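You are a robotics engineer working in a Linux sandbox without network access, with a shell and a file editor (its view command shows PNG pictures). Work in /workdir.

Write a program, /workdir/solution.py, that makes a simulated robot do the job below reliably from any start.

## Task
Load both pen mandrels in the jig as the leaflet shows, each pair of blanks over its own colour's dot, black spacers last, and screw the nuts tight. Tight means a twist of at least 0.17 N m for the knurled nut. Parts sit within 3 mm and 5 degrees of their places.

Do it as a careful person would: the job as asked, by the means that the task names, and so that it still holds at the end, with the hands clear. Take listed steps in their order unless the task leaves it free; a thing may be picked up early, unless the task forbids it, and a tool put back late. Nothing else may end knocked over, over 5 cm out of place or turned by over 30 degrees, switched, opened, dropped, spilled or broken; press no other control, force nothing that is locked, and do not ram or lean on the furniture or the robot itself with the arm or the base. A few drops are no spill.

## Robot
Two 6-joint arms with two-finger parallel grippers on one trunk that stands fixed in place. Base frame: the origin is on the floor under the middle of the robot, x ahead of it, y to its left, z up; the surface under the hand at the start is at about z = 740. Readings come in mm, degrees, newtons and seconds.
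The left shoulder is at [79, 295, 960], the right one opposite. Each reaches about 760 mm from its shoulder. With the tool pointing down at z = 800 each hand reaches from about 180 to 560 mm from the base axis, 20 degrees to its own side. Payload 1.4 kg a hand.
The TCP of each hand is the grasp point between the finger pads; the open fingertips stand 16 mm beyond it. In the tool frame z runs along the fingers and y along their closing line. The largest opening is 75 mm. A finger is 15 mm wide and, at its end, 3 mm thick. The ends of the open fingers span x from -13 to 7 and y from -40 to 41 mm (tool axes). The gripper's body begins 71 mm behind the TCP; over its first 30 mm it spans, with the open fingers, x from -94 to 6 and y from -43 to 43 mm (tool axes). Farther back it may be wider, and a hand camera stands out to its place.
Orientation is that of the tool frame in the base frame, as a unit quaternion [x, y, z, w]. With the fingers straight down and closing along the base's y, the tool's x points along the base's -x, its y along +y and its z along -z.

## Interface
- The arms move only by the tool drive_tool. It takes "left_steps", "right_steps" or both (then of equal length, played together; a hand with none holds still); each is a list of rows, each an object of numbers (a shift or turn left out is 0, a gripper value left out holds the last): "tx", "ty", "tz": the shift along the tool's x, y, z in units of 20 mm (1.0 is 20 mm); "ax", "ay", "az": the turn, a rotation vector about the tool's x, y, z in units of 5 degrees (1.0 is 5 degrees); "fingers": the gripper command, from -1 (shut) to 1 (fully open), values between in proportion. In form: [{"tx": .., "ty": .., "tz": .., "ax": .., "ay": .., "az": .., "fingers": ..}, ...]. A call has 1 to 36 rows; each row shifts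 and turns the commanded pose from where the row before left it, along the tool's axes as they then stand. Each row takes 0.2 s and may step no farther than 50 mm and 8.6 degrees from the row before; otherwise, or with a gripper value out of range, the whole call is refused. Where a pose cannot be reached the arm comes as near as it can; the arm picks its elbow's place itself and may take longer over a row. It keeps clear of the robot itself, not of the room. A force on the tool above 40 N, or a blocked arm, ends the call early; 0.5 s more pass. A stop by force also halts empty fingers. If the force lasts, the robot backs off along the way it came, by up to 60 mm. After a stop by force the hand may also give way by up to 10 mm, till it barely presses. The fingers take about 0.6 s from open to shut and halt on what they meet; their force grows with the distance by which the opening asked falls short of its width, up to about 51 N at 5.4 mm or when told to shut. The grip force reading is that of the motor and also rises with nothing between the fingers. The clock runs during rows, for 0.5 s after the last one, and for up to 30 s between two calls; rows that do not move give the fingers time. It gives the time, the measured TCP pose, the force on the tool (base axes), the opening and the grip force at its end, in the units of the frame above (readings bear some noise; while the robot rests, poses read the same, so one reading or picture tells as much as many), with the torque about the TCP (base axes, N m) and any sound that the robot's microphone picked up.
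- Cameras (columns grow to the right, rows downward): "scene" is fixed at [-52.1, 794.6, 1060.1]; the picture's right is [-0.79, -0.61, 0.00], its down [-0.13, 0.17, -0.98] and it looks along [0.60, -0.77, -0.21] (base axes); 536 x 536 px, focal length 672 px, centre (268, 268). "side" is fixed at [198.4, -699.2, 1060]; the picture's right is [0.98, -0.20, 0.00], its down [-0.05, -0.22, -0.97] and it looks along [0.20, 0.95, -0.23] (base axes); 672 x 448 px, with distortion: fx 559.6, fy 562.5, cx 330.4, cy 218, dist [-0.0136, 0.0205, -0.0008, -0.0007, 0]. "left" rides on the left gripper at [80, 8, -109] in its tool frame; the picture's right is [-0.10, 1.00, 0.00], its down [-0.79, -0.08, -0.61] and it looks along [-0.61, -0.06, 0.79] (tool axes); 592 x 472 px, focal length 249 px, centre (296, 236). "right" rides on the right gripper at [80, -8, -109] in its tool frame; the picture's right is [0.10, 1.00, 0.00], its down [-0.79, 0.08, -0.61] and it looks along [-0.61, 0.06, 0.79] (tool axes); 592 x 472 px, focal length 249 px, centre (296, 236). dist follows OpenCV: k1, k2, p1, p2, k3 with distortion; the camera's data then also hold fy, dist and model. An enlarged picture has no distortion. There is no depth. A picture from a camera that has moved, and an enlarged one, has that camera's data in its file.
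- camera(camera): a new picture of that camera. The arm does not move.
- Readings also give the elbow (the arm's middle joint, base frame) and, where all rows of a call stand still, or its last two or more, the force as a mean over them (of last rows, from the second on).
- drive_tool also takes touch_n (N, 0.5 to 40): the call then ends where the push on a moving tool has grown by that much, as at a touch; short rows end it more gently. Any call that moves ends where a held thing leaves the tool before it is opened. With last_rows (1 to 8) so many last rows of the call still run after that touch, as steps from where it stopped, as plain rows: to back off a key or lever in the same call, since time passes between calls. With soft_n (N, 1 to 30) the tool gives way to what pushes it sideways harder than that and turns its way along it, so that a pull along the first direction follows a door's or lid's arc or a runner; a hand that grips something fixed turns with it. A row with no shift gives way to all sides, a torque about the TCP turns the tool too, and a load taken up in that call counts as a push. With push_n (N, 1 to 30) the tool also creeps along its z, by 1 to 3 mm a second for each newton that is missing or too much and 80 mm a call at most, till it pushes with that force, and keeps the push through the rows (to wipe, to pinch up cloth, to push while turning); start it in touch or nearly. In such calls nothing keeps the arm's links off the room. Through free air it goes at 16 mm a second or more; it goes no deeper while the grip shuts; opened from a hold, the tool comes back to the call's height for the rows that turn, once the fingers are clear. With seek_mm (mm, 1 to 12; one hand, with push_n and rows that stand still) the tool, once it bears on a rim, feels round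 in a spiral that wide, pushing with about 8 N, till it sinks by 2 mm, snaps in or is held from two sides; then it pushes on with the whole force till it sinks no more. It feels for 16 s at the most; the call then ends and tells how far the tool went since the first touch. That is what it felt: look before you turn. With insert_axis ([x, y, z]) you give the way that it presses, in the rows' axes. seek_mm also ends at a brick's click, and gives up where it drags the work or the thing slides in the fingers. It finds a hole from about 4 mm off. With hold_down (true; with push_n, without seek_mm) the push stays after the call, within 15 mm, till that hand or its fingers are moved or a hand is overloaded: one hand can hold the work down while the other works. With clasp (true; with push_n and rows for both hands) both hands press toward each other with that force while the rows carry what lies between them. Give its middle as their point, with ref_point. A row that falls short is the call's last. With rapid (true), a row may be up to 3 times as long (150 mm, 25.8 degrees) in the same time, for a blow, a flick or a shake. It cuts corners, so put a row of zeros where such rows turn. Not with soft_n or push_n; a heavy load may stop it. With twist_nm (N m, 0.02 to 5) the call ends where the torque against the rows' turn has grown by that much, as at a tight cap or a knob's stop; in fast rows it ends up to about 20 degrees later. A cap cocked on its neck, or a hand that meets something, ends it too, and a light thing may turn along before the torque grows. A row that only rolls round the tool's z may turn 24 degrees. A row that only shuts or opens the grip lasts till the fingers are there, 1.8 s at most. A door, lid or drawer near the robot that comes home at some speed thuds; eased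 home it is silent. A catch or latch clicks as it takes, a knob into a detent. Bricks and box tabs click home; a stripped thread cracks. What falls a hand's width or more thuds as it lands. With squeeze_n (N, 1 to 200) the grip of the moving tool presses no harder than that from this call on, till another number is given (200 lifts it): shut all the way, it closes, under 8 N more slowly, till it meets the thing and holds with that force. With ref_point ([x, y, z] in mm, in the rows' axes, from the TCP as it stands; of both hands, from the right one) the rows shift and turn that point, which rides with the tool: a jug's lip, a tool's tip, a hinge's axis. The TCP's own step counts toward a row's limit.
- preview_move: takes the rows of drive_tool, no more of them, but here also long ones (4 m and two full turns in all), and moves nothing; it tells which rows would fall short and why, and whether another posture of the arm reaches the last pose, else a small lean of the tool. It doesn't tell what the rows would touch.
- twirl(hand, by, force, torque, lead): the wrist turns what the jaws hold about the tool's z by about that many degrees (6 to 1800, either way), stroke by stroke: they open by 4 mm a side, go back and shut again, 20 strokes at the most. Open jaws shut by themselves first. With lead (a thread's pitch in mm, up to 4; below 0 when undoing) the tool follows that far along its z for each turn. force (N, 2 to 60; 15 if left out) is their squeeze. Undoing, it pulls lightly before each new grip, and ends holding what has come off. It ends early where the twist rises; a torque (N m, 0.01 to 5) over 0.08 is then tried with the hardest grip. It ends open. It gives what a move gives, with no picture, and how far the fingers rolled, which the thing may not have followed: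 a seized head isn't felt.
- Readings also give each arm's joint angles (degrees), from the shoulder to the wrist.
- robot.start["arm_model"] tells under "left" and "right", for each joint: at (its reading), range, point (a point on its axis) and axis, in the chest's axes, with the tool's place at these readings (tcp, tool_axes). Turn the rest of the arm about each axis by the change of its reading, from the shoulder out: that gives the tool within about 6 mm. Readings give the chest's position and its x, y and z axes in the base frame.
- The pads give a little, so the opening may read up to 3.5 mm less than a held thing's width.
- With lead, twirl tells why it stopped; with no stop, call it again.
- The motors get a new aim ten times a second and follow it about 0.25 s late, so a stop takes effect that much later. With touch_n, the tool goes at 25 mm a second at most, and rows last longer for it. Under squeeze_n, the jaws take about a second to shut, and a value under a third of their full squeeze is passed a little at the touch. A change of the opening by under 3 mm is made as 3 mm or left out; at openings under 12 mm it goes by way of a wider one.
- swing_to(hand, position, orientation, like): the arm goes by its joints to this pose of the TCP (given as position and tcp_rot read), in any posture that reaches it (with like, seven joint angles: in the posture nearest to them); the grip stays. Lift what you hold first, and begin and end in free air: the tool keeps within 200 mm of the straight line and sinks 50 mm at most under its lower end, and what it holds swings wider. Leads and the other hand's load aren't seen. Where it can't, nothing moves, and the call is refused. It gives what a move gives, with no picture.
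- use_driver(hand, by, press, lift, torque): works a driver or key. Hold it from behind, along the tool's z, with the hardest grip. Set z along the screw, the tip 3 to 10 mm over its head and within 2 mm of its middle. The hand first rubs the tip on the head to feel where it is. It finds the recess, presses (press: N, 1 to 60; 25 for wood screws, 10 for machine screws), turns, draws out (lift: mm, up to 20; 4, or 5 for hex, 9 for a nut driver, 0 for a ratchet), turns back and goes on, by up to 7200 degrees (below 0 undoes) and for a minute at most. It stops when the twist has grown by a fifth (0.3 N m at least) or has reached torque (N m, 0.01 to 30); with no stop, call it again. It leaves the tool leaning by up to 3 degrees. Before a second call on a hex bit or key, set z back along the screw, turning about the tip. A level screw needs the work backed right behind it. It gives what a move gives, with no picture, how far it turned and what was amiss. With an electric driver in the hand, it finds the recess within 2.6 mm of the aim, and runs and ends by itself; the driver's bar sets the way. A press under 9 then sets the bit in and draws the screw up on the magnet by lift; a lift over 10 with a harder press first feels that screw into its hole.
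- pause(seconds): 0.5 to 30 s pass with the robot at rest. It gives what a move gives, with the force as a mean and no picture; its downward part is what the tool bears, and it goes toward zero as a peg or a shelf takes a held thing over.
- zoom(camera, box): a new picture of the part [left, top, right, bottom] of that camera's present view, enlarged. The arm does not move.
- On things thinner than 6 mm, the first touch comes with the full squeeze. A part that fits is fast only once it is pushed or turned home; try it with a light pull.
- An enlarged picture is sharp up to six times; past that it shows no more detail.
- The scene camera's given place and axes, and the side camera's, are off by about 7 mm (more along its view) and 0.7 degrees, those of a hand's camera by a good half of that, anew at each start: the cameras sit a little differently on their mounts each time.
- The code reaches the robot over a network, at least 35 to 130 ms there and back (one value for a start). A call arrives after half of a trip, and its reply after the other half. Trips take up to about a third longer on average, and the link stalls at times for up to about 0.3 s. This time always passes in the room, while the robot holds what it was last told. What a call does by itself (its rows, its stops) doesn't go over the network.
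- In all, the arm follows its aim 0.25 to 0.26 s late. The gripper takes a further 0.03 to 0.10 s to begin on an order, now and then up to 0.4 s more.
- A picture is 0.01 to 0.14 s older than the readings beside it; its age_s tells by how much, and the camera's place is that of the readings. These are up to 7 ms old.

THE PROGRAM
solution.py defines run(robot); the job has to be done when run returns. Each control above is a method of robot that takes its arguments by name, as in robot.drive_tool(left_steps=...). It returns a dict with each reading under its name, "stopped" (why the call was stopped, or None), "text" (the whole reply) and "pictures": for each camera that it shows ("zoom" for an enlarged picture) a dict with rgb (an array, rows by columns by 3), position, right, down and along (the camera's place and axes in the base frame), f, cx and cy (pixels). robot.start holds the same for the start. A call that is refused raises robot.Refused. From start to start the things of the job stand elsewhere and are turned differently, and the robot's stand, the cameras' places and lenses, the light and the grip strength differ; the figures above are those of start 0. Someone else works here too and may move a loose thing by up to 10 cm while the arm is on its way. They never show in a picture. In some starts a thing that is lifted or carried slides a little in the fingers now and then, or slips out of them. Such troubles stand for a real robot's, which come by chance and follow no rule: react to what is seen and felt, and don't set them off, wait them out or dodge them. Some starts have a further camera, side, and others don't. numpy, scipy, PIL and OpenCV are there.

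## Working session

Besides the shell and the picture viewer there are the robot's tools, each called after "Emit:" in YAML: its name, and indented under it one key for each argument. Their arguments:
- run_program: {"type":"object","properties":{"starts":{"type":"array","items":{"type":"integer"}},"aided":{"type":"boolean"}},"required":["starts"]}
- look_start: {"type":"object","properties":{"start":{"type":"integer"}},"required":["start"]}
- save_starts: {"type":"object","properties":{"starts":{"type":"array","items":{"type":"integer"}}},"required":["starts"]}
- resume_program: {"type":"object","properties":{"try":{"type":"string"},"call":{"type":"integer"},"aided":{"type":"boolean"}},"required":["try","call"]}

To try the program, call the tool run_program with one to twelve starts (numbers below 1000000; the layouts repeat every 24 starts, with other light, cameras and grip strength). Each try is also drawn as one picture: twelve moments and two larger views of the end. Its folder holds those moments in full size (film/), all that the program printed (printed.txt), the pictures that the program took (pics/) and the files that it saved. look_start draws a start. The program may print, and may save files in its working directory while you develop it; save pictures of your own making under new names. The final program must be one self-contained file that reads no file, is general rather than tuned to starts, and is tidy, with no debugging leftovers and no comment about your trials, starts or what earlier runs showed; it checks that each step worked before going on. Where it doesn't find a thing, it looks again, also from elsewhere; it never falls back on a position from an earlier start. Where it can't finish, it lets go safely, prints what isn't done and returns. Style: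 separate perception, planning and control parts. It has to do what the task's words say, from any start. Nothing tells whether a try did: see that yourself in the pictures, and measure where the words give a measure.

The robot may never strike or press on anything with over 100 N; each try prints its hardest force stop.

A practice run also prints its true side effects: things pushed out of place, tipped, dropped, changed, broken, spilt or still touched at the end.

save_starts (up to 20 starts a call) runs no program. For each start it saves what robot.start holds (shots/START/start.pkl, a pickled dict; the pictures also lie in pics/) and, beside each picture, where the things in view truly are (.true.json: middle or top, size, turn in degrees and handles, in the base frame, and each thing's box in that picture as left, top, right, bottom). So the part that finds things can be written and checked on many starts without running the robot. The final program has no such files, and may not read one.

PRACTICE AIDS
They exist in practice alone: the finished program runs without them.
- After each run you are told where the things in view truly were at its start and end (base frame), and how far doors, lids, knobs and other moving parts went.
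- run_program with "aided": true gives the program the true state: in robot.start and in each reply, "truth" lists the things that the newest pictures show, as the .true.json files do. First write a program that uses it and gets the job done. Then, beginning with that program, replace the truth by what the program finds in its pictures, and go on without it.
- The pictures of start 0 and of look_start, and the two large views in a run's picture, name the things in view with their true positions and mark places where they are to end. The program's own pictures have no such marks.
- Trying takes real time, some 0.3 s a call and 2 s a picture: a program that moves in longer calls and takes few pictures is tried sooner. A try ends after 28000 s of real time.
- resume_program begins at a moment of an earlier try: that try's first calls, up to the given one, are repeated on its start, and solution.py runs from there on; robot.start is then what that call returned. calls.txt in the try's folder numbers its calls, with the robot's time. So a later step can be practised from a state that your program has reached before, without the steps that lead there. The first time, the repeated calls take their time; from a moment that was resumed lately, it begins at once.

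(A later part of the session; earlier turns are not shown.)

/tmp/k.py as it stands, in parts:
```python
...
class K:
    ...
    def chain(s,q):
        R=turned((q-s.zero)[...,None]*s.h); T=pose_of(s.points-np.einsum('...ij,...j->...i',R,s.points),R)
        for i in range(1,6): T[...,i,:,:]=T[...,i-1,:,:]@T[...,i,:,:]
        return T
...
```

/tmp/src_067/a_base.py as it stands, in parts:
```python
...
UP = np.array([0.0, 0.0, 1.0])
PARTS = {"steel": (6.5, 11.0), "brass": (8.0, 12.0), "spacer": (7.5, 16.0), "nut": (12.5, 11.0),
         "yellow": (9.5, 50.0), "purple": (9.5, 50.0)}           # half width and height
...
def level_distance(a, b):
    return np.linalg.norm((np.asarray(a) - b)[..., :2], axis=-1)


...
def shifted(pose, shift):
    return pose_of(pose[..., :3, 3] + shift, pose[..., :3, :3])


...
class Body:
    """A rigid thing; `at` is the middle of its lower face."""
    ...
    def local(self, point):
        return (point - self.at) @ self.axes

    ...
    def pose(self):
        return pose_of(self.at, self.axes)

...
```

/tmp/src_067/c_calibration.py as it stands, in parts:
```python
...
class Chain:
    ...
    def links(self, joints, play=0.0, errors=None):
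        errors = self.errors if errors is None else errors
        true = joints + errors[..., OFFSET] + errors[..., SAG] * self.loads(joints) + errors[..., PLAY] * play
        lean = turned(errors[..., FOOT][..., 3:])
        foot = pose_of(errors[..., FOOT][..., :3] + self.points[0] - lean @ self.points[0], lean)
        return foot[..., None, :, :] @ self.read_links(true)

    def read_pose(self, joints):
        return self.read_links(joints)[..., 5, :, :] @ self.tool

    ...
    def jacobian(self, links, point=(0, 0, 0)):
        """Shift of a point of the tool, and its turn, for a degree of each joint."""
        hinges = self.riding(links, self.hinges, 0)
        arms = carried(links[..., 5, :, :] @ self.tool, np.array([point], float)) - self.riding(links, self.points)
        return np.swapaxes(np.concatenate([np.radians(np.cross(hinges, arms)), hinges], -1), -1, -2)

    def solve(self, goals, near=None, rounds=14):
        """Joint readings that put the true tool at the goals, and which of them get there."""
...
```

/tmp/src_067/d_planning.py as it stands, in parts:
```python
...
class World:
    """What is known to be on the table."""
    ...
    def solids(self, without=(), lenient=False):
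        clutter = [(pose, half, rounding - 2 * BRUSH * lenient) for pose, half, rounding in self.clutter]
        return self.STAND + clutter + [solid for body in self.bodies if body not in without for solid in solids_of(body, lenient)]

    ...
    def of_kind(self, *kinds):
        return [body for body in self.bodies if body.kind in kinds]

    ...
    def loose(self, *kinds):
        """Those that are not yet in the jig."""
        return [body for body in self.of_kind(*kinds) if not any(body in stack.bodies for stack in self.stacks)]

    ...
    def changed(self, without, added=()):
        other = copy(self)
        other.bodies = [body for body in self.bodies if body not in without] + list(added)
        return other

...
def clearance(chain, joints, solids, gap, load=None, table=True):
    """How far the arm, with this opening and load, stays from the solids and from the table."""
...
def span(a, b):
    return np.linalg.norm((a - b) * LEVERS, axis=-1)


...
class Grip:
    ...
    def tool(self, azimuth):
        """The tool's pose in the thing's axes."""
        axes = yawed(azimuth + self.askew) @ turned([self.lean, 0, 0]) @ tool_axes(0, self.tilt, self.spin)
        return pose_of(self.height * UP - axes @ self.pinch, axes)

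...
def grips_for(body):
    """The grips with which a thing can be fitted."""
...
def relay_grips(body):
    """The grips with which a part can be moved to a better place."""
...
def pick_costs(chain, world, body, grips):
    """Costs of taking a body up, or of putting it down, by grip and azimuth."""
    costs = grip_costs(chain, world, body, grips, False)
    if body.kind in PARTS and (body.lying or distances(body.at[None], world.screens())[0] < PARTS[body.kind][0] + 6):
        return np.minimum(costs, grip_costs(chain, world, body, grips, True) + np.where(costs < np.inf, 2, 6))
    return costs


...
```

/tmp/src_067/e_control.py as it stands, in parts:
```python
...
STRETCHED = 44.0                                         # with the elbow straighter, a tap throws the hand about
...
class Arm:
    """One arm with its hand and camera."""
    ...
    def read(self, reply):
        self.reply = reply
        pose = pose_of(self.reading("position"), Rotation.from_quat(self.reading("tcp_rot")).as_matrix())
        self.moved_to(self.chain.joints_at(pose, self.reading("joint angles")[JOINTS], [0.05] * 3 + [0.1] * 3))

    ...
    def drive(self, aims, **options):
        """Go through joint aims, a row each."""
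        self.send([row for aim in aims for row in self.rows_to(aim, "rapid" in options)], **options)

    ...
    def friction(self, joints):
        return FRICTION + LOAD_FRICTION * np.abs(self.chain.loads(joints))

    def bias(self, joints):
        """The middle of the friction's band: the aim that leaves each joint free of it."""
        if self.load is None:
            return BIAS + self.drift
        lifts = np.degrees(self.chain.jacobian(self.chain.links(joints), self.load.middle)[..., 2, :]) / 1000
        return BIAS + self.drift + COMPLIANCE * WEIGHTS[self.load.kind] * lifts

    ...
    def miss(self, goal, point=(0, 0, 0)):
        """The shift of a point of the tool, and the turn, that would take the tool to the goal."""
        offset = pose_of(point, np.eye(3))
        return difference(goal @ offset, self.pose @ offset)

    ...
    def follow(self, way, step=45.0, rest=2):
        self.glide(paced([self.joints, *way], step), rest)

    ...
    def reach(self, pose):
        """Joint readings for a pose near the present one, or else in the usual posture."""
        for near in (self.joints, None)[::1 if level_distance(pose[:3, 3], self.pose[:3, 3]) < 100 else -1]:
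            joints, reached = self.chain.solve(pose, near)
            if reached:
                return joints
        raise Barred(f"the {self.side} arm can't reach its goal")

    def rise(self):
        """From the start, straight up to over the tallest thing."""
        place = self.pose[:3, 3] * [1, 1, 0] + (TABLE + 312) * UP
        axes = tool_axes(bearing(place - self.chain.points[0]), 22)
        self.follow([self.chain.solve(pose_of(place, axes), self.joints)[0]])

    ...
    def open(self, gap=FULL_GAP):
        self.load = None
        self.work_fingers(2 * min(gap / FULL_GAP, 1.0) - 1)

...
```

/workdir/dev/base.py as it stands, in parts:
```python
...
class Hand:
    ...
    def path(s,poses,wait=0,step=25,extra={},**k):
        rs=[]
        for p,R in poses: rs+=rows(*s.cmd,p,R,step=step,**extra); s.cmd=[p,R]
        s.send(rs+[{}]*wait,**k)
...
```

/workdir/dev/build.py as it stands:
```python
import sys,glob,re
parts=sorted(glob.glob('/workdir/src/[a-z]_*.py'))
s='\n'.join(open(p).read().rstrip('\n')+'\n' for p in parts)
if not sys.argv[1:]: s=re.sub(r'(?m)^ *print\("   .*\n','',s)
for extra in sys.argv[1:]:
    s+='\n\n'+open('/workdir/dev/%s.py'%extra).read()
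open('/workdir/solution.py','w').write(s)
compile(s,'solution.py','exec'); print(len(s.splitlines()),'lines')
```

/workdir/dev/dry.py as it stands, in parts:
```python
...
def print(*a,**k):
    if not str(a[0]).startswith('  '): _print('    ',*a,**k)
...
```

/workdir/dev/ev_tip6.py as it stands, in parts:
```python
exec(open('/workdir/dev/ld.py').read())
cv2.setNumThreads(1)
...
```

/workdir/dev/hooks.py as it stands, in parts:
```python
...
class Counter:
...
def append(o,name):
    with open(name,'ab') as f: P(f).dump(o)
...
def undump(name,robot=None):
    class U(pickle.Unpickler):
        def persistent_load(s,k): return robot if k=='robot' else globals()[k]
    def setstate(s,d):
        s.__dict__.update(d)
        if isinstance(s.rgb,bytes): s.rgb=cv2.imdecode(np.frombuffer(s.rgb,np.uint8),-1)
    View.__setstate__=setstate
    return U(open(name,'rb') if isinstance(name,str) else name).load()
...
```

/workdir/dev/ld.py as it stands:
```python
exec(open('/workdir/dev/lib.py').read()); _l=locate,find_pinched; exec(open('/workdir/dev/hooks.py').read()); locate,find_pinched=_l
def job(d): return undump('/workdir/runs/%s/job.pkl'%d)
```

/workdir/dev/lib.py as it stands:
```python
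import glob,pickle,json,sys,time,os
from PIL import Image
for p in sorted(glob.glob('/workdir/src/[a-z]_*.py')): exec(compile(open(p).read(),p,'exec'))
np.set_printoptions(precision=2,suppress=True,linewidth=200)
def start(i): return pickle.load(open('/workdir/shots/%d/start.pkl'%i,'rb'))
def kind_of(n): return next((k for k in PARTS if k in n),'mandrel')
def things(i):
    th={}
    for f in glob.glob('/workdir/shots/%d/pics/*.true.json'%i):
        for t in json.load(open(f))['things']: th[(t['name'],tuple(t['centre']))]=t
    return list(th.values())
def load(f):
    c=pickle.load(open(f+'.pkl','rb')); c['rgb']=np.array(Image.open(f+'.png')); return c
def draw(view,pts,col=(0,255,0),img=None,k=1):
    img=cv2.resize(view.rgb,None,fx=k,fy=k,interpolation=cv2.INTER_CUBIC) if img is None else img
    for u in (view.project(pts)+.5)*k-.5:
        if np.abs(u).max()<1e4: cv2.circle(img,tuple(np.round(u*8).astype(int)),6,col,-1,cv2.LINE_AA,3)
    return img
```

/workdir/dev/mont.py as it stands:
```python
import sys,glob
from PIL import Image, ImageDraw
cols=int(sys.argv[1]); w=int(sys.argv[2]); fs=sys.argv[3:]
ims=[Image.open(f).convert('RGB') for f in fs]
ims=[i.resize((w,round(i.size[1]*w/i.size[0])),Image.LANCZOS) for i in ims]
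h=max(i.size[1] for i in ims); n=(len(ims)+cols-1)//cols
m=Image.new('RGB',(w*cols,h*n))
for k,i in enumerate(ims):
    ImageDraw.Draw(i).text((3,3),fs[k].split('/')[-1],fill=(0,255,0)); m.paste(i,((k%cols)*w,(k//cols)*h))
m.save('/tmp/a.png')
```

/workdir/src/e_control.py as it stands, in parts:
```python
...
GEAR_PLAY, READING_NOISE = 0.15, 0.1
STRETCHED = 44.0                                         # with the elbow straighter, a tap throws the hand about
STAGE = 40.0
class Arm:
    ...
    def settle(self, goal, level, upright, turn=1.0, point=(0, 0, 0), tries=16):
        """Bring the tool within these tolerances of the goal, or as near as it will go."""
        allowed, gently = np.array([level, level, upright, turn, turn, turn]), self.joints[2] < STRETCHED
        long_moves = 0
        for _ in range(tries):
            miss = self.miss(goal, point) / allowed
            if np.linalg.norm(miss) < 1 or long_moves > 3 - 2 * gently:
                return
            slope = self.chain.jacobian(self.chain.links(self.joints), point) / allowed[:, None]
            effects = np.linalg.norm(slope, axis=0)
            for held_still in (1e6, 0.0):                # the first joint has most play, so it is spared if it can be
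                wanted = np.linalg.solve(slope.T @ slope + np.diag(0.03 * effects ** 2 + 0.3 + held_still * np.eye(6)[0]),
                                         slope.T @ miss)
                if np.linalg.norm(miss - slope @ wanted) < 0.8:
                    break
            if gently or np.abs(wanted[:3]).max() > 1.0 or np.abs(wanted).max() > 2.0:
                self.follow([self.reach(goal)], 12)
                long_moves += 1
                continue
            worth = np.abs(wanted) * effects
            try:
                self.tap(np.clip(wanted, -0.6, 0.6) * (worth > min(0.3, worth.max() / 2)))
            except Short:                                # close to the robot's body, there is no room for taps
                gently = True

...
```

```bash
cd /workdir; for s in 130 134 139 127 128 129 131 136 138; do echo == $s; grep -B2 -A2 -E 'Trying|^   !' runs/067_start$s/detail.txt | cut -c1-190 | grep -v '^--'; done
```

```text
== 130
   stand 0 [-0.6 -0.6  0. ] 0.80
  > steel [423.  -2.] l tilt 45 lean 0.0 askew 0.0 az 330.0 340.0 cost 5.0 purple call 203 see 51 t 358
   !1 take take take come_from_above look call 207 see 52 gap [24.4, 75.1]
Setback: the steel is not seen where it should be.
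   review 2 [('steel', array([447.,  67., 746.]), False, 0, 0.82)] []
   pick [-0.38  0.28 -1.69]
   load [-0.5  0.4  0.7] [-0. -0. -0.] 0.65
   !2 deliver thread_part engage carry travel follow glide glide drive send call 667 see 203 gap [27.0, 0.0]
Setback: the right arm was stopped: stopped in row 15 (right hand): the held thing left the tool; the commanded pose is now the measured one.
   review 3 [('steel', array([710.,  41., 746.]), False, 0, 0.72)] []
   !3  call 697 see 253 gap [27.0, 11.9]
The job is not done: no hand can get at the next part.
The purple side still lacks: spacer, nut.
== 134
  > brass [665.  59.] l tilt 45 lean 10 askew 0.0 az 290.0 310.0 cost 18.9 [ 390. -100.] call 72 see 0 t 173
   !1 take take take come_from_above settle follow glide glide drive send call 82 see 2 gap [27.9, 75.0]
Setback: the left arm was stopped: stopped in row 5 (left hand): the force on the tool passed its limit at 40 N (the readings are from after the stop); the commanded pose is now the measured
   review 2 [('brass', array([666.,  55., 746.]), False, 0, 0.87)] []
== 139
   tip [ 0.51  0.82 -0.27] [-0.9 -0.2 -0.1  0.4  1.  -0.1 -0.1] 0.67
   engage -4.0 [-2.96 -1.46  1.01]
Trying again: the purple does not go onto the rod.
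   load [-0.2 -0.  -0. ] [-0.1  0.4  0.1] 0.97
   tip [ 1.05  1.57 -0.14] [-0.5 -0.4  0.5] 0.58
   stroke 18 -29 22.4 0.29 over spacer -1.1
  > nut [ 490. -201.] r tilt 45 lean 0.0 askew 0.0 az 10.0 40.0 cost 6.9 yellow call 1357 see 329 t 2194
   !1 take take take come_from_above look call 1365 see 330 gap [46.2, 37.1]
Setback: the nut is not seen where it should be.
   review 2 [('nut', array([ 559., -239.,  746.]), False, 0, 0.86)] []
== 127
   stand 0 [-2.   1.1 -3.2] 0.77
  > steel [276. -73.] l tilt 45 lean 0.0 askew 0.0 az 300.0 320.0 cost 4.9 purple call 175 see 41 t 316
   !1 take take take come_from_above look call 179 see 42 gap [25.2, 75.1]
Setback: the steel is not seen where it should be.
   review 2 [('steel', array([ 297., -137.,  746.]), False, 0, 0.85)] []
== 128
   pick [-0.89 -0.14 -0.12]
   load [-0.1 -0.4 -1.3] [ 0.2  0.2 -0.1] 0.95
   !1 deliver thread_part engage carry travel follow glide glide drive send call 333 see 84 gap [0.0, 27.0]
Setback: the left arm was stopped: stopped in row 16 (left hand): the held thing left the tool; the commanded pose is now the measured one.
   review 2 [('purple', array([414.,  91., 750.]), True, 176, 0.96)] []
== 129
   load [-0.  -0.1  0. ] [-0.   0.2 -0.1] 0.80
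   load [ 0.2 -0.2 -0.1] [-0.   0.  -0.3] 0.79
Trying again: the mandrel has slid through the fingers.
   !1 deliver raise_mandrel look_at_load find_held_mandrel call 196 see 41 gap [5.5, 25.3]
Setback: the mandrel has slid through the fingers.
   load [-7.1  6.3 -2. ] [ 1.7  2.  -1.7] 0.68
== 131
   stand 0 [-0.4 -0.9 -1. ] 0.79
  > steel [ 495. -192.] r tilt 45 lean 0.0 askew 0.0 az 20.0 40.0 cost 4.9 yellow call 206 see 42 t 362
   !1 take take take come_from_above look call 214 see 43 gap [20.6, 25.2]
Setback: the steel is not seen where it should be.
   review 2 [('steel', array([ 491., -269.,  746.]), False, 0, 0.83)] []
   pick [1.39 0.33 1.21]
   load [-0.4 -0.2 -0.1] [ 0.1 -0.  -0.1] 0.59
   !2 deliver thread_part engage carry travel follow glide glide drive send call 285 see 112 gap [0.0, 27.0]
Setback: the left arm was stopped: stopped in row 24 (left hand): the held thing left the tool; the commanded pose is now the measured one.
   review 2 [('steel', array([463., 117., 746.]), False, 0, 0.86)] []
== 136
  > spacer [536. 219.] l tilt 4 lean -10 askew 0.0 az 40.0 50.0 cost 13.6 [390. -60.] call 73 see 0 t 178
   !1 take take take come_from_above look call 77 see 1 gap [27.6, 74.9]
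Setback: the spacer is not seen where it should be.
   review 2 [('spacer', array([564., 281., 748.]), False, 0, 0.92)] []
   stand 0 [-0.1 -0.8 -0.8] 0.85
  > mandrel [596. 361.] l tilt 62 lean 0.0 askew 0.0 az 200.0 320.0 cost 5.5 yellow call 147 see 50 t 289
   !2 take take take come_from_the_side call 151 see 51 gap [30.4, 74.9]
Setback: the mandrel is turned.
  > mandrel [599. 365.] l tilt 62 lean 0.0 askew 0.0 az 150.0 330.0 cost 5.5 yellow call 154 see 51 t 300
== 138
   seated 0.69 [0.56 0.81 0.02] yaw -29
  > brass [529.  11.] r tilt 45 lean 0.0 askew 0.0 az 90.0 30.0 cost 6.2 yellow call 407 see 108 t 658
   !1 take take take come_from_above look call 414 see 109 gap [30.0, 27.0]
Setback: the brass is not seen where it should be.
   review 3 [('brass', array([545., -49., 746.]), False, 0, 0.91)] []
```

```bash
cd /workdir; cat > /tmp/t2.py <<'EOF'
exec(open('/workdir/dev/ld.py').read())
J=job('067_start130'); W=J.world
b=W.loose('steel')[0]; print(b.at,W.jig.at,W.jig.local(b.at), [ (c[0][:2,3].round(),round(c[2])) for c in W.clutter])
for arm in J.arms:
    print(arm.side,'dist',level_distance(b.at,arm.chain.points[0]))
    for name,G in (('fit',grips_for(b)),('relay',relay_grips(b))):
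        c=pick_costs(arm.chain,W,b,G); c2=pick_costs(arm.chain,W.changed([x for x in W.bodies if x.kind=='mandrel']),b,G)
        W2=copy(W); W2.clutter=[]
        c3=pick_costs(arm.chain,W2,b,G)
        print(name,c.min(),'no mandrels',c2.min(),'no clutter',c3.min())
EOF
python3 /tmp/t2.py; python3 dev/mont.py 2 750 runs/067_start130/end.png runs/067_start134/setback1.png; grep -n "spacer" runs/067_start130/detail.txt | head -3
```

```text
[710.35  40.88 740.  ] [546.35  67.65 740.49] [163.28 -30.85  -0.49] [(array([450., 536.]), 93), (array([462., 516.]), 89), (array([470., 492.]), 88), (array([466., 468.]), 80), (array([ 530., -492.]), 78), (array([ 538., -620.]), 78), (array([470., 560.]), 76), (array([ 546., -512.]), 68), (array([ 546., -596.]), 68), (array([ 510., -620.]), 66), (array([ 538., -464.]), 64), (array([ 550., -532.]), 63), (array([ 550., -576.]), 62), (array([ 490., -624.]), 60)]
left dist 700.1659254915005
fit inf no mandrels inf no clutter inf
relay inf no mandrels inf no clutter inf
right dist 734.3614095440689
fit inf no mandrels inf no clutter inf
relay inf no mandrels inf no clutter inf
1:  > spacer [637.  73.] l tilt 39 lean 0 askew 0.0 az 300.0 330.0 cost 16.9 [390.  40.] call 73 see 0 t 174
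133:The purple side still lacks: spacer, nut.
134:The yellow side still lacks: steel, spacer, nut.
```

View /tmp/a.png

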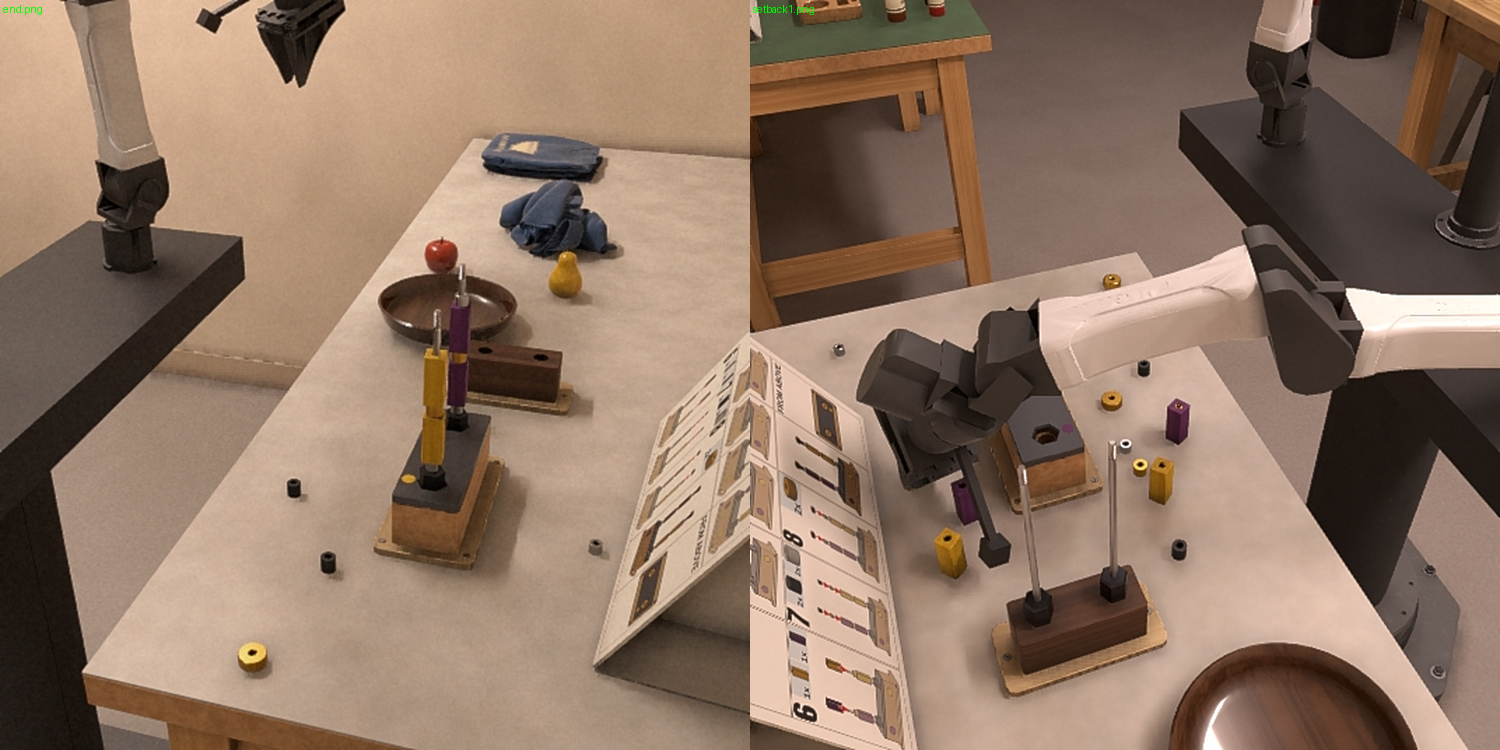

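```bash
cd /workdir; dev/rd runs/067_start134 76 86 2>&1 | cut -c1-230 || true; sed -n 1,14p runs/067_start134/detail.txt | cut -c1-170; cat dev/rd
```

```text
awk: fatal: cannot open file `/workdir/runs/runs/067_start134/readings.txt' for reading: No such file or directory
  > brass [665.  59.] l tilt 45 lean 10 askew 0.0 az 290.0 310.0 cost 18.9 [ 390. -100.] call 72 see 0 t 173
   !1 take take take come_from_above settle follow glide glide drive send call 82 see 2 gap [27.9, 75.0]
Setback: the left arm was stopped: stopped in row 5 (left hand): the force on the tool passed its limit at 40 N (the readings are from after the stop); the commanded pose
   review 2 [('brass', array([666.,  55., 746.]), False, 0, 0.87)] []
  > brass [666.  55.] l tilt 45 lean 0 askew 0.0 az 320.0 310.0 cost 18.4 [ 390. -100.] call 94 see 12 t 218
   pick [0.39 0.71 0.06]
   load [ 0.1 -0.2 -1. ] [ 0.  -0.1  0.1] 0.70
   load [-0.   0.1  0. ] [ 0.  -0.   0.1] 0.72
  > mandrel [525. 293.] l tilt 62 lean 0.0 askew 0.0 az 170.0 350.0 cost 5.2 purple call 133 see 19 t 282
   load [ 2.  -0.6  0.8] [-0.2 -0.4 -1.2] 0.75
   load [ 0.7 -0.2 -0.1] [0.  0.1 0.8] 0.74
   load [ 0.1 -0.  -0.1] [0.1 0.3 0.7] 0.77
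   load [-0.3  0.1  0. ] [ 0.  -0.  -0.5] 0.67
   load [ 0.  0. -0.] [-0.   0.   0.6] 0.70
#!/bin/bash
awk -v a=$2 -v b=$3 '$1>=a && $1<=b && $1!="TEXT"' /workdir/runs/$1/readings.txt | sed "s/{'rapid': True}/R/" | cut -c1-${4:-110}
```

```bash
cd /workdir; dev/rd 067_start134 73 86 200; cat > /tmp/t2.py <<'EOF'
exec(open('/workdir/dev/ld.py').read())
J=job('067_start134'); W=J.world; arm=J.arms[0]
print(W.jig.at)
b=Body('brass',np.array([665.,59,740]))
g=[g for g in relay_grips(b) if g.tilt==45 and g.lean==10][0]
p=b.pose@g.tool(290.)
for up in (0,24):
    q,ok=arm.chain.solve(shifted(p,up*UP)); print(q.round(1),ok,clearance(arm.chain,q,W.changed(W.of_kind('mandrel',*PARTS)).solids(),28))
EOF
python3 /tmp/t2.py; python3 dev/mont.py 2 750 runs/067_start134/see_001.jpg runs/067_start134/see_002.jpg
```

```text
73 182.4 drive l n2  p[473.6 158.2 920.8] F[-2.  1. -1.] T[0.01 0.01 0.  ] gap 27.9 g 0  
74 183.3 swing l n0  p[473.6 158.  920.7] F[-2.  0. -0.] T[0.   0.01 0.03] gap 27.9 g 0  
75 188.7 drive l n24  p[676.2  63.8 796.7] F[-5.  2.  1.] T[0.04 0.04 0.01] gap 27.9 g 0  
77 191.2 drive l n8  p[677.6  62.9 794.8] F[-4.  2.  0.] T[-0.01 -0.04  0.03] gap 27.9 g 0  
78 193.3 drive l n7  p[673.   63.4 766.3] F[-4.  2.  3.] T[ 0.02  0.11 -0.02] gap 27.9 g 1  
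80 195.0 drive l n4  p[687.8  61.3 790.7] F[-3.  0.  0.] T[-0.01 -0.01 -0.02] gap 27.9 g 0  
81 196.5 drive l n5  p[673.8  62.2 767.2] F[-4.  2.  1.] T[ 0.03 -0.05 -0.06] gap 27.9 g 0 stopped in row 5 (left hand): the force on the tool passed its limit at 40 N (the readings are from after the
82 197.3 swing l n0  p[674.8  62.7 767.8] F[ 2. -0.  0.] T[-0.01 -0.01 -0.04] gap 27.9 g 0  {'stops so far': '1, the hardest at 40 N'}
84 198.8 drive l n2  p[677.4  62.6 769. ] F[ 5. -1.  3.] T[-0.01  0.11 -0.02] gap 39.9 g 0  {'stops so far': '1, the hardest at 40 N'}
85 201.3 drive l n9  p[679.6  64.3 820.5] F[ 6. -1. -2.] T[0.   0.01 0.02] gap 39.9 g 0  {'stops so far': '1, the hardest at 40 N'}
86 209.4 drive l n36  p[ 438.8   73.2 1044.3] F[ 4. -2.  2.] T[-0.02 -0.02 -0.04] gap 39.9 g 0  {'stops so far': '1, the hardest at 40 N'}
[527.1   43.51 740.2 ]
[ 17.   78.4  35.3  26.7  62.3 -49.1] True 1.4456388533252493
[ 17.   76.3  34.   30.   62.3 -49.1] True 25.44541622993745
```

```bash
cd /workdir; sed -n 40,70p dev/hooks.py; cat > /tmp/t2.py <<'EOF'
exec(open('/workdir/dev/ld.py').read())
np.set_printoptions(linewidth=200,precision=2,suppress=True)
L=undump('/workdir/runs/067_start134/log.pkl')
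import collections
print(collections.Counter(l[0] for l in L))
EOF
python3 /tmp/t2.py; grep -n "TEXT" runs/067_start134/readings.txt | head -3 | cut -c1-900; sed -n 76,83p runs/067_start134/calls.txt
```

```text
def undump(name,robot=None):
    class U(pickle.Unpickler):
        def persistent_load(s,k): return robot if k=='robot' else globals()[k]
    def setstate(s,d):
        s.__dict__.update(d)
        if isinstance(s.rgb,bytes): s.rgb=cv2.imdecode(np.frombuffer(s.rgb,np.uint8),-1)
    View.__setstate__=setstate
    return U(open(name,'rb') if isinstance(name,str) else name).load()
VERBOSE=[1]; LOG=[]; SEEN=[0]
def _wrap():
    global locate,find_pinched
    g,t,l,fp=Arm.glide,Arm.tap,locate,find_pinched
    def glide(s,way,*a,**k):
        b=s.joints; g(s,way,*a,**k); LOG.append(('glide',s.side,b,np.array(way),s.aim,s.joints,s.chain.loads(s.joints),s.load.kind if s.load else None,s.bias(s.joints)))
    def tap(s,w):
        b=s.joints; st=s.stiction.copy(); t(s,w); LOG.append(('tap',s.side,b,w,st,s.joints,s.chain.loads(b),s.load.kind if s.load else None,s.bias(s.joints)))
    def loc(body,view,*a,**k): return show(l(body,view,*a,**k),body,view,a,k)
    def pin(body,p,h,view,*a): return show(fp(body,p,h,view,*a),body,view,(p,h,*a),{'pinched':1})
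    def show(f,body,view,a,k):
        if os.getcwd().count('/runs/') or os.path.exists('pics'):
            img=view.rgb.copy()
            for u in view.project(contour(f,view.eye,3)[0]):
                if np.abs(u).max()<1e4: cv2.circle(img,tuple(np.round(u*8).astype(int)),6,(0,255,0),-1,cv2.LINE_AA,3)
            img=np.ascontiguousarray(img[::-1,::-1]); cv2.putText(img,'%s %.2f'%(f.kind,f.score),(5,460),0,.7,(255,0,0),2)
            if VERBOSE[0]: print('  see',SEEN[0]+1,f.kind,f.middle-body.middle,turn_of(f.axes@body.axes.T).round(1),'%.2f'%f.score)
            SEEN[0]+=1; Image.fromarray(img).save('see_%03d.jpg'%SEEN[0],quality=88); v=copy(view); v.forget(); append(('see',SEEN[0],body,f,v,a,k),'sees.pkl')
        return f
    Arm.glide,Arm.tap,locate,find_pinched=glide,tap,loc,pin
_wrap()
def snap(robot,name,cam='scene',box=None):
    p=(robot.zoom(camera=cam,box=box)['pictures']['zoom'] if box else robot.camera(camera=cam)['pictures'][cam]); Image.fromarray(np.asarray(p['rgb'])).save(name+'.png')
Counter({'glide': 372, 'tap': 237})
76 188.9 s zoom
77 191.2 s drive_tool
78 193.3 s drive_tool
79 193.4 s zoom
80 195.0 s drive_tool
81 196.5 s drive_tool
82 197.3 s swing_to
83 197.4 s camera
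```

```bash
cd /workdir; cat > /tmp/t2.py <<'EOF'
exec(open('/workdir/dev/ld.py').read())
np.set_printoptions(linewidth=200,precision=1,suppress=True)
L=undump('/workdir/runs/067_start134/log.pkl')
J=job('067_start134'); ch=J.arms[0].chain
for l in L:
    if l[0]=='glide' and l[1]=='left' and ch.read_pose(l[5])[0,3]>660 and ch.read_pose(l[5])[2,3]<830:
        print('from',l[2],'goal',l[3][-1],'aim',l[4],'got',l[5],ch.read_pose(l[5])[:3,3])
EOF
python3 /tmp/t2.py | head -14
```

```text
from [ 17.3  23.6  90.3  46.3  72.6 -61.9] goal [ 17.   76.5  33.4  30.4  62.3 -49.1] aim [ 16.6  78.1  32.3  29.3  61.4 -48.2] got [ 16.8  76.3  33.6  29.9  62.3 -48.8] [676.2  63.8 796.7]
from [ 16.9  76.2  33.6  30.1  62.3 -48.9] goal [ 16.9  79.   28.8  32.6  62.3 -49.2] aim [ 16.6  80.6  27.7  33.7  61.3 -50.1] got [ 16.8  78.3  29.8  32.   62.1 -49.2] [677.6  62.9 794.8]
from [ 16.8  78.3  29.8  32.   62.1 -49.2] goal [ 16.9  80.5  30.4  29.   62.3 -49.2] aim [ 16.9  82.1  31.3  28.1  62.1 -49.8] got [ 16.9  80.6  30.9  29.9  62.1 -49.2] [673.   63.4 766.3]
from [ 17.   80.6  30.7  30.1  62.1 -49.2] goal [ 16.9  80.5  30.4  29.   62.3 -49.2] aim [ 16.7  79.6  29.3  28.1  63.  -49.4] got [ 16.7  79.7  29.2  28.5  62.3 -49.2] [687.8  61.3 790.7]
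from [ 16.9  80.7  30.7  28.9  62.2 -49.2] goal [ 16.8  78.1  24.5  37.6  62.2 -49.2] aim [ 16.6  76.3  23.5  38.8  62.2 -48.9] got [ 16.7  77.5  25.7  36.5  62.2 -49.3] [679.6  64.3 820.5]
from [  6.3  25.4  63.3  51.7  85.2 -19.6] goal [ 19.5  70.5  46.1  17.3  77.5 -16.6] aim [ 19.9  72.2  45.   16.4  76.5 -15.8] got [ 19.5  70.7  46.1  17.4  77.3 -16.4] [670.9  57.8 793.2]
from [ 19.4  69.6  47.9  17.2  77.7 -16.4] goal [ 19.4  71.2  49.8  12.5  77.4 -16.7] aim [ 19.2  72.8  50.7  11.6  76.5 -17.7] got [ 19.3  70.9  50.2  12.5  77.3 -17. ] [669.2  61.1 775.5]
from [ 19.3  71.7  49.   12.4  77.2 -16.4] goal [ 19.3  72.3  49.   12.4  77.2 -16.4] aim [ 19.3  73.9  49.1  12.5  77.3 -16.4] got [ 19.3  72.1  49.3  12.2  77.2 -16.3] [670.2  59.8 769. ]
from [ 19.3  72.2  49.3  12.2  77.2 -16.3] goal [ 19.3  68.6  48.1  16.9  77.1 -16.3] aim [ 19.2  66.2  47.   18.   76.8 -16.6] got [ 19.2  68.9  47.5  17.8  77.2 -16.4] [669.7  61.  803.1]
from [-58.9  -3.6  87.5  71.8  93.8  -0.6] goal [  7.1  65.1  44.9  37.6  65.3 -40.1] aim [  7.4  66.8  43.8  36.5  64.5 -41. ] got [  7.2  65.6  44.   37.5  65.1 -40.4] [661.3 180.1 825.9]
from [  6.8  65.2  45.3  36.7  66.1 -38.4] goal [  7.1  66.3  50.   29.6  66.8 -37.4] aim [  7.4  67.9  51.1  28.6  67.6 -36.5] got [  7.2  65.9  50.7  29.4  66.7 -37.1] [660.5 182.6 795.3]
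from [  7.2  65.9  50.7  29.5  66.7 -37.1] goal [  7.2  66.5  50.7  29.5  66.7 -37.1] aim [  7.4  68.1  51.1  28.6  67.6 -36.5] got [  7.2  66.   51.1  28.8  66.9 -37. ] [660.4 182.6 792.7]
```

```bash
cd /workdir; cat > /tmp/t2.py <<'EOF'
exec(open('/workdir/dev/ld.py').read())
import glob
np.set_printoptions(linewidth=200,precision=1,suppress=True)
ch={a.side:a.chain for a in job('067_start134').arms}
R=[]
for d in sorted(glob.glob('runs/06[017]_start*')):
    try: L=undump('/workdir/'+d+'/log.pkl')
    except Exception: continue
    for l in L:
        if l[0]=='glide' and len(l[3])<=4 and span(l[2],l[3][-1])<25:
            c=ch[l[1]]; e=c.read_pose(l[5])[:3,3]-c.read_pose(l[3][-1])[:3,3]; e0=c.read_pose(l[2])[:3,3]-c.read_pose(l[3][-1])[:3,3]
            R.append((l[2][2],np.linalg.norm(e0),np.linalg.norm(e),e[2]))
R=np.array(R)
for lo,hi in ((0,35),(35,44),(44,55),(55,70),(70,180)):
    r=R[(R[:,0]>=lo)&(R[:,0]<hi)]
    if len(r): print(lo,hi,len(r),'before',np.percentile(r[:,1],[50,90]),'after',np.percentile(r[:,2],[50,90,100]),'z',np.percentile(r[:,3],[0,100]))
EOF
python3 /tmp/t2.py
cat > dev/x_creep.py <<'EOF'
def run(robot):
    robot=Counter(robot); W=World(); W.clutter=[]; arm=Arm(robot,'left',W); R=np.random.default_rng(1); arm.rise()
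    def creep(goal,n):
        lead=np.clip((arm.aim-arm.bias(arm.joints)-arm.joints)/arm.friction(arm.joints),-1,1)
        aim=goal+arm.bias(goal)+np.clip(lead+(goal-arm.joints)/0.15,-1,1)*arm.friction(goal)
        arm.drive([*np.linspace(arm.aim,aim,n+1)[1:],aim])
    for base in ([55,70,30,30,75,-20],[55,62,40,30,80,0]):
        base=np.array(base,float); arm.follow([base+[0,-25,0,0,0,0],base]); home=arm.chain.pose(base); print('calls',home[:3,3])
        for name in ('follow','creep5','creep12'):
            E=[]
            for k in range(14):
                goal=shifted(home,R.normal(size=3)*2.5); q=arm.reach(goal)
                try:
                    if name=='follow': arm.follow([q],12)
                    else: creep(q,int(name[5:]))
                except Trouble as t: print('calls',t)
                E.append(np.linalg.norm(arm.miss(goal)[:3]))
            print('calls',base[2],name,np.round(E,1),'median %.1f'%np.median(E))
EOF
python3 - <<'EOF'
exec(open('/workdir/dev/ld.py').read())
c=job('067_start134').arms[0].chain
for b in ([55,70,30,30,75,-20],[55,62,40,30,80,0],[17,70,30,30,75,-20]): print(c.pose(np.array(b,float))[:3,3])
EOF
```

```text
0 35 6 before [5.1 7.7] after [ 4.1 13.1 19.7] z [-1.1 17.5]
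35 44 9 before [3.5 7.6] after [2.6 4.6 5.4] z [-4.4  0.4]
44 55 9 before [17.4 19.4] after [1.7 4.2 6.1] z [-6.1  0.7]
55 70 77 before [2.2 8.8] after [1.8 2.8 5.7] z [-4.6  5.1]
70 180 987 before [2.2 9.5] after [ 2.   3.1 22.4] z [-4.8 19.3]
[ 415.7  -261.28  866.1 ]
[ 401.71 -242.79  885.23]
[686.29  76.62 869.56]
```

```bash
cd /workdir; sed -i 's/\[55,70,30,30,75,-20\],\[55,62,40,30,80,0\]/[-35,68,30,30,75,-20],[-35,62,38,30,80,0]/; s/arm.rise()$/arm.rise(); arm.follow([np.r_[-35,arm.joints[1:]]])/' dev/x_creep.py; python3 dev/build.py hooks x_creep
```

```text
3386 lines
```

Emit:
run_program:
  starts: [134,130]

```text
start 134: the program crashed; ended at 42 s after 15 calls; force stops 0; side effects: none; picture: runs/068_start134/film.png
truly, at the start (base frame, mm): pen mandrel middle [536.0, 300.0, 871.0], turned -90.0 degrees; steel bushing middle [619.0, -21.0, 745.0], turned -111.0 degrees; purple pen blank middle [389.0, 99.0, 765.0], turned -148.0 degrees; brass bushing middle [446.0, 132.0, 746.0], turned -156.0 degrees; purple pen blank middle [634.0, 128.0, 765.0], turned -169.0 degrees; steel bushing middle [449.0, 97.0, 745.0], turned 26.0 degrees; black spacer middle [384.0, -14.0, 748.0], turned -54.0 degrees; pen mandrel middle [604.0, 300.0, 871.0], turned -90.0 degrees; steel bushing middle [728.0, -180.0, 745.0], turned 34.0 degrees; yellow pen blank middle [438.0, 172.0, 765.0], turned -139.0 degrees; brass bushing middle [679.0, 67.0, 746.0], turned 155.0 degrees; yellow pen blank middle [661.0, 186.0, 765.0], turned -139.0 degrees; steel bushing middle [477.0, -166.0, 745.0], turned -174.0 degrees; black spacer middle [449.0, 247.0, 748.0], turned -73.0 degrees; knurled nut middle [360.0, -196.0, 745.0], turned -163.0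 degrees; knurled nut middle [439.0, 24.0, 745.0], turned 132.0 degrees
truly, at the end (base frame, mm): pen mandrel middle [536.0, 300.0, 871.0], turned -90.0 degrees; steel bushing middle [619.0, -21.0, 745.0], turned -111.0 degrees; purple pen blank middle [389.0, 99.0, 765.0], turned -148.0 degrees; brass bushing middle [446.0, 132.0, 746.0], turned -156.0 degrees; purple pen blank middle [634.0, 128.0, 765.0], turned -169.0 degrees; steel bushing middle [449.0, 97.0, 745.0], turned 26.0 degrees; black spacer middle [384.0, -14.0, 748.0], turned -54.0 degrees; pen mandrel middle [604.0, 300.0, 871.0], turned -90.0 degrees; steel bushing middle [728.0, -180.0, 745.0], turned 34.0 degrees; yellow pen blank middle [438.0, 172.0, 765.0], turned -139.0 degrees; brass bushing middle [679.0, 67.0, 746.0], turned 155.0 degrees; yellow pen blank middle [661.0, 186.0, 765.0], turned -139.0 degrees; steel bushing middle [477.0, -166.0, 745.0], turned -174.0 degrees; black spacer middle [449.0, 247.0, 748.0], turned -73.0 degrees; knurled nut middle [360.0, -196.0, 745.0], turned -163.0 degrees; knurled nut middle [439.0, 24.0, 745.0], turned 132.0 degrees
calls [630.58 664.83 905.38]
Traceback (most recent call last):
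  File "solution.py", line 3380, in run
    goal=shifted(home,R.normal(size=3)*2.5); q=arm.reach(goal)
                                               ~~~~~~~~~^^^^^^
  File "solution.py", line 2340, in reach
    raise Barred(f"the {self.side} arm can't reach its goal")
<run_path>.Barred: the left arm can't reach its goal

start 130: the program crashed; ended at 39 s after 15 calls; force stops 0; side effects: none; picture: runs/068_start130/film.png
truly, at the start (base frame, mm): pen mandrel middle [536.0, 300.0, 871.0], turned -90.0 degrees; steel bushing middle [412.0, -55.0, 745.0], turned 156.0 degrees; purple pen blank middle [391.0, 221.0, 765.0], turned -135.0 degrees; brass bushing middle [491.0, -121.0, 746.0], turned -13.0 degrees; purple pen blank middle [439.0, 342.0, 765.0], turned 117.0 degrees; steel bushing middle [397.0, -133.0, 745.0], turned -35.0 degrees; black spacer middle [458.0, -78.0, 748.0], turned -97.0 degrees; pen mandrel middle [604.0, 300.0, 871.0], turned -90.0 degrees; steel bushing middle [415.0, -17.0, 745.0], turned 154.0 degrees; yellow pen blank middle [381.0, 106.0, 765.0], turned -117.0 degrees; brass bushing middle [362.0, -123.0, 746.0], turned 67.0 degrees; yellow pen blank middle [377.0, 312.0, 765.0], turned -174.0 degrees; steel bushing middle [603.0, -93.0, 745.0], turned -145.0 degrees; black spacer middle [631.0, 54.0, 748.0], turned 119.0 degrees; knurled nut middle [434.0, -210.0, 745.0], turned -6.0 degrees; knurled nut middle [548.0, 211.0, 745.0], turned -123.0 degrees
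truly, at the end (base frame, mm): pen mandrel middle [536.0, 300.0, 871.0], turned -90.0 degrees; steel bushing middle [412.0, -55.0, 745.0], turned 156.0 degrees; purple pen blank middle [391.0, 221.0, 765.0], turned -135.0 degrees; brass bushing middle [491.0, -121.0, 746.0], turned -13.0 degrees; purple pen blank middle [439.0, 342.0, 765.0], turned 117.0 degrees; steel bushing middle [397.0, -133.0, 745.0], turned -35.0 degrees; black spacer middle [458.0, -78.0, 748.0], turned -97.0 degrees; pen mandrel middle [604.0, 300.0, 871.0], turned -90.0 degrees; steel bushing middle [415.0, -17.0, 745.0], turned 154.0 degrees; yellow pen blank middle [381.0, 106.0, 765.0], turned -117.0 degrees; brass bushing middle [362.0, -123.0, 746.0], turned 67.0 degrees; yellow pen blank middle [377.0, 312.0, 765.0], turned -174.0 degrees; steel bushing middle [603.0, -93.0, 745.0], turned -145.0 degrees; black spacer middle [631.0, 54.0, 748.0], turned 119.0 degrees; knurled nut middle [434.0, -210.0, 745.0], turned -6.0 degrees; knurled nut middle [548.0, 211.0, 745.0], turned -123.0 degrees
calls [630.57 664.78 905.65]
Traceback (most recent call last):
  File "solution.py", line 3380, in run
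    goal=shifted(home,R.normal(size=3)*2.5); q=arm.reach(goal)
                                               ~~~~~~~~~^^^^^^
  File "solution.py", line 2340, in reach
    raise Barred(f"the {self.side} arm can't reach its goal")
<run_path>.Barred: the left arm can't reach its goal
```

```bash
cd /workdir; grep -n "def solve" -A22 src/c_calibration.py; python3 - <<'EOF'
s=open('dev/x_creep.py').read()
s=s.replace("goal=shifted(home,R.normal(size=3)*2.5); q=arm.reach(goal)","q=base+np.linalg.solve(arm.chain.jacobian(arm.chain.links(base)),np.r_[R.normal(size=3)*2,0,0,0]); goal=arm.chain.pose(q)")
s=s.replace("[-35,68,30,30,75,-20],[-35,62,38,30,80,0]","[-35,70,32,30,75,-20],[-35,64,40,30,80,0]")
open('dev/x_creep.py','w').write(s)
EOF
python3 dev/build.py hooks x_creep
```

```text
91:    def solve(self, goals, near=None, rounds=14):
92-        """Joint readings that put the true tool at the goals, and which of them get there."""
93-        joints = np.zeros(goals.shape[:-2] + (6,)) + (self.guess(goals) if near is None else near)
94-        limits = np.minimum(self.limits[:, 0], joints), np.maximum(self.limits[:, 1], joints)
95-        for _ in range(rounds):
96-            links = self.links(joints)
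97-            miss = difference(goals, links[..., 5, :, :] @ self.tool) * TURN_WEIGHT
98-            if np.abs(miss).max() < 0.01:
99-                break
100-            slope = self.jacobian(links) * TURN_WEIGHT[:, None]
101-            across = np.swapaxes(slope, -1, -2)
102-            step = np.linalg.solve(across @ slope + 0.01 * np.eye(6), across @ miss[..., None])[..., 0]
103-            step /= np.maximum(1, np.abs(step).max(-1, keepdims=True) / 25)
104-            joints = np.clip(joints + step, *limits)
105-        return joints, np.abs(miss).max(-1) < 0.2
106-
107-    def guess(self, goals):
108-        wrists = carried(goals, np.array([[-43.0, 0, -165]]))[..., 0, :]
109-        swing = wrap(bearing(wrists - self.points[0]) - bearing(self.points[3] - self.points[0]))
110-        joints = np.zeros(swing.shape + (6,)) + [0, 25, 95, 20, 90, 0]
111-        joints[..., 0] = self.zero[0] + swing * self.hinges[0, 2]
112-        return joints
113-
3386 lines
```

Emit:
run_program:
  starts: [134]

```text
start 134: the program ran to its end; ended at 219 s after 89 calls; force stops 0; side effects: none; picture: runs/069_start134/film.png
truly, at the start (base frame, mm): pen mandrel middle [536.0, 300.0, 871.0], turned -90.0 degrees; steel bushing middle [619.0, -21.0, 745.0], turned -111.0 degrees; purple pen blank middle [389.0, 99.0, 765.0], turned -148.0 degrees; brass bushing middle [446.0, 132.0, 746.0], turned -156.0 degrees; purple pen blank middle [634.0, 128.0, 765.0], turned -169.0 degrees; steel bushing middle [449.0, 97.0, 745.0], turned 26.0 degrees; black spacer middle [384.0, -14.0, 748.0], turned -54.0 degrees; pen mandrel middle [604.0, 300.0, 871.0], turned -90.0 degrees; steel bushing middle [728.0, -180.0, 745.0], turned 34.0 degrees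; yellow pen blank middle [438.0, 172.0, 765.0], turned -139.0 degrees; brass bushing middle [679.0, 67.0, 746.0], turned 155.0 degrees; yellow pen blank middle [661.0, 186.0, 765.0], turned -139.0 degrees; steel bushing middle [477.0, -166.0, 745.0], turned -174.0 degrees; black spacer middle [449.0, 247.0, 748.0], turned -73.0 degrees; knurled nut middle [360.0, -196.0, 745.0], turned -163.0 degrees; knurled nut middle [439.0, 24.0, 745.0], turned 132.0 degrees
truly, at the end (base frame, mm): pen mandrel middle [536.0, 300.0, 871.0], turned -90.0 degrees; steel bushing middle [619.0, -21.0, 745.0], turned -111.0 degrees; purple pen blank middle [389.0, 99.0, 765.0], turned -148.0 degrees; brass bushing middle [446.0, 132.0, 746.0], turned -156.0 degrees; purple pen blank middle [634.0, 128.0, 765.0], turned -169.0 degrees; steel bushing middle [449.0, 97.0, 745.0], turned 26.0 degrees; black spacer middle [384.0, -14.0, 748.0], turned -54.0 degrees; pen mandrel middle [604.0, 300.0, 871.0], turned -90.0 degrees; steel bushing middle [728.0, -180.0, 745.0], turned 34.0 degrees; yellow pen blank middle [438.0, 172.0, 765.0], turned -139.0 degrees; brass bushing middle [679.0, 67.0, 746.0], turned 155.0 degrees; yellow pen blank middle [661.0, 186.0, 765.0], turned -139.0 degrees; steel bushing middle [477.0, -166.0, 745.0], turned -174.0 degrees; black spacer middle [449.0, 247.0, 748.0], turned -73.0 degrees; knurled nut middle [360.0, -196.0, 745.0], turned -163.0 degrees; knurled nut middle [439.0, 24.0, 745.0], turned 132.0 degrees
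calls [623.86 659.77 868.4 ]
calls 32.0 follow [ 5.5  4.6  2.8  1.4  1.6 11.2  1.7  2.6  2.5  1.3  0.9  7.9  2.4 26.8] median 2.5
calls 32.0 creep5 [5.4 2.5 3.3 6.5 2.5 2.1 3.4 2.4 4.3 8.4 4.6 4.2 1.6 3.8] median 3.6
calls 32.0 creep12 [ 2.3  3.6 14.4 19.4  7.1  3.4  5.1  4.2  2.   8.7  2.4  6.   8.4  3.9] median 4.6
calls [607.81 648.16 878.74]
calls 40.0 follow [4.1 0.4 0.5 4.6 5.9 1.8 4.3 8.4 9.3 3.9 4.7 5.1 4.  3.3] median 4.2
calls 40.0 creep5 [5.1 9.4 4.8 2.7 5.1 2.6 1.8 2.7 4.1 3.7 8.4 5.7 1.8 2.9] median 3.9
calls 40.0 creep12 [ 5.1  4.9 11.   3.2  6.8  5.   4.7  7.7  3.2  4.8  6.2  2.3  3.6 14.3] median 5.0
```

```bash
cd /workdir; cat > /tmp/e.py <<'EOF'
import sys; sys.path.insert(0,'/workdir/dev'); from sub import *
sub('e','''        allowed, gently = np.array([level, level, upright, turn, turn, turn]), self.joints[2] < STRETCHED
        long_moves = 0
''','''        gently, long_moves = self.joints[2] < STRETCHED, 0
        allowed = np.array([level, level, upright, turn, turn, turn]) * (3 if gently else 1)
''')
sub('e','# with the elbow straighter, a tap throws the hand about','# with the elbow straighter, small moves throw the hand about')
EOF
python3 /tmp/e.py; python3 dev/build.py hooks x_full; grep -n -B22 -A14 'Trying' runs/067_start139/detail.txt | cut -c1-150
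```

```text
3403 lines
60-   seated 0.61 [-0.86 -0.07  0.17] yaw -0
61-  > purple [409. 164.] l tilt 48 lean 0.0 askew 0.0 az 270.0 0.0 cost 6.4 purple call 398 see 91 t 604
62-   pick [0.4  0.39 0.72]
63-   load [-0.   0.1  0.6] [-0.1  1.1  0.2] 0.81
64-   load [1.2 0.2 0.4] [ 1.3 -2.6  0.1] 0.96
65-   tip [ 0.27 -0.4   0.65] [-0.1  0.2  0.2 -0. ] 0.60
66-   engage -0.4 [-0.18 -0.17 -2.74]
67-   load [-0.5 -0.1 -0.2] [-0.1  0.6  0.1] 0.96
68-   tip [0.91 0.45 0.21] [-0.8  1.5  0.1  0.2 -0.3] 0.65
69-   engage -0.4 [ 0.11  0.17 -3.98]
70-   load [-0.1 -0.  -0. ] [-0.   0.2  0.1] 0.96
71-   tip [ 0.34 -0.61  0.52] [-0.2  0.7 -0.1 -0.1  0. ] 0.68
72-   engage 1.4 [ 1.61  0.1  -3.51]
73-   load [0.4 0.  0.2] [ 0.  -0.6  0.1] 0.96
74-   tip [ 0.57  0.43 -0.15] [-0.6 -0.9  0.7  0.3  0.1] 0.64
75-   engage -2.2 [-1.7   0.25  1.02]
76-   load [-0.4 -0.  -0.2] [-0.   0.4  0.1] 0.97
77-   tip [ 0.86  0.42 -0.35] [-0.6  1.3 -0.3] 0.60
78-   engage 3.2 [ 4.09 -0.17  0.82]
79-   load [ 0.8  0.  -0.1] [ 0.1 -1.5  0.1] 0.96
80-   tip [ 0.51  0.82 -0.27] [-0.9 -0.2 -0.1  0.4  1.  -0.1 -0.1] 0.67
81-   engage -4.0 [-2.96 -1.46  1.01]
82:Trying again: the purple does not go onto the rod.
83-   load [-0.2 -0.  -0. ] [-0.1  0.4  0.1] 0.97
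84-   tip [ 1.05  1.57 -0.14] [-0.5 -0.4  0.5] 0.58
85-   engage -0.4 [-0.04 -0.96  0.9 ]
86-   load [-0.  0.  0.] [0.1 0.  0.1] 0.95
87-   tip [1.1  1.75 0.33] [-0.7 -0.3  0.3  0.3] 0.66
88-   engage -0.4 [-0.66 -1.22  0.49]
89-   load [0.  0.  0.4] [-0.  -0.2  0.1] 0.96
90-   tip [ 0.48  0.11 -0.35] [-0.6  0.6 -0.3  0.1] 0.65
91-   engage 1.4 [ 2.03  0.36 -6.9 ]
92-   apart 0.4
93-   lowered 119 of 155 [-0.6 -0.2 -3.6]
94-   seated 0.79 [-0.34 -0.53  1.71] yaw 5
95-  > yellow [336. 228.] r tilt 48 lean 0.0 askew 0.0 az 0.0 0.0 cost 7.8 yellow call 601 see 147 t 873
96-   pick [-0.26  0.86  2.52]
```

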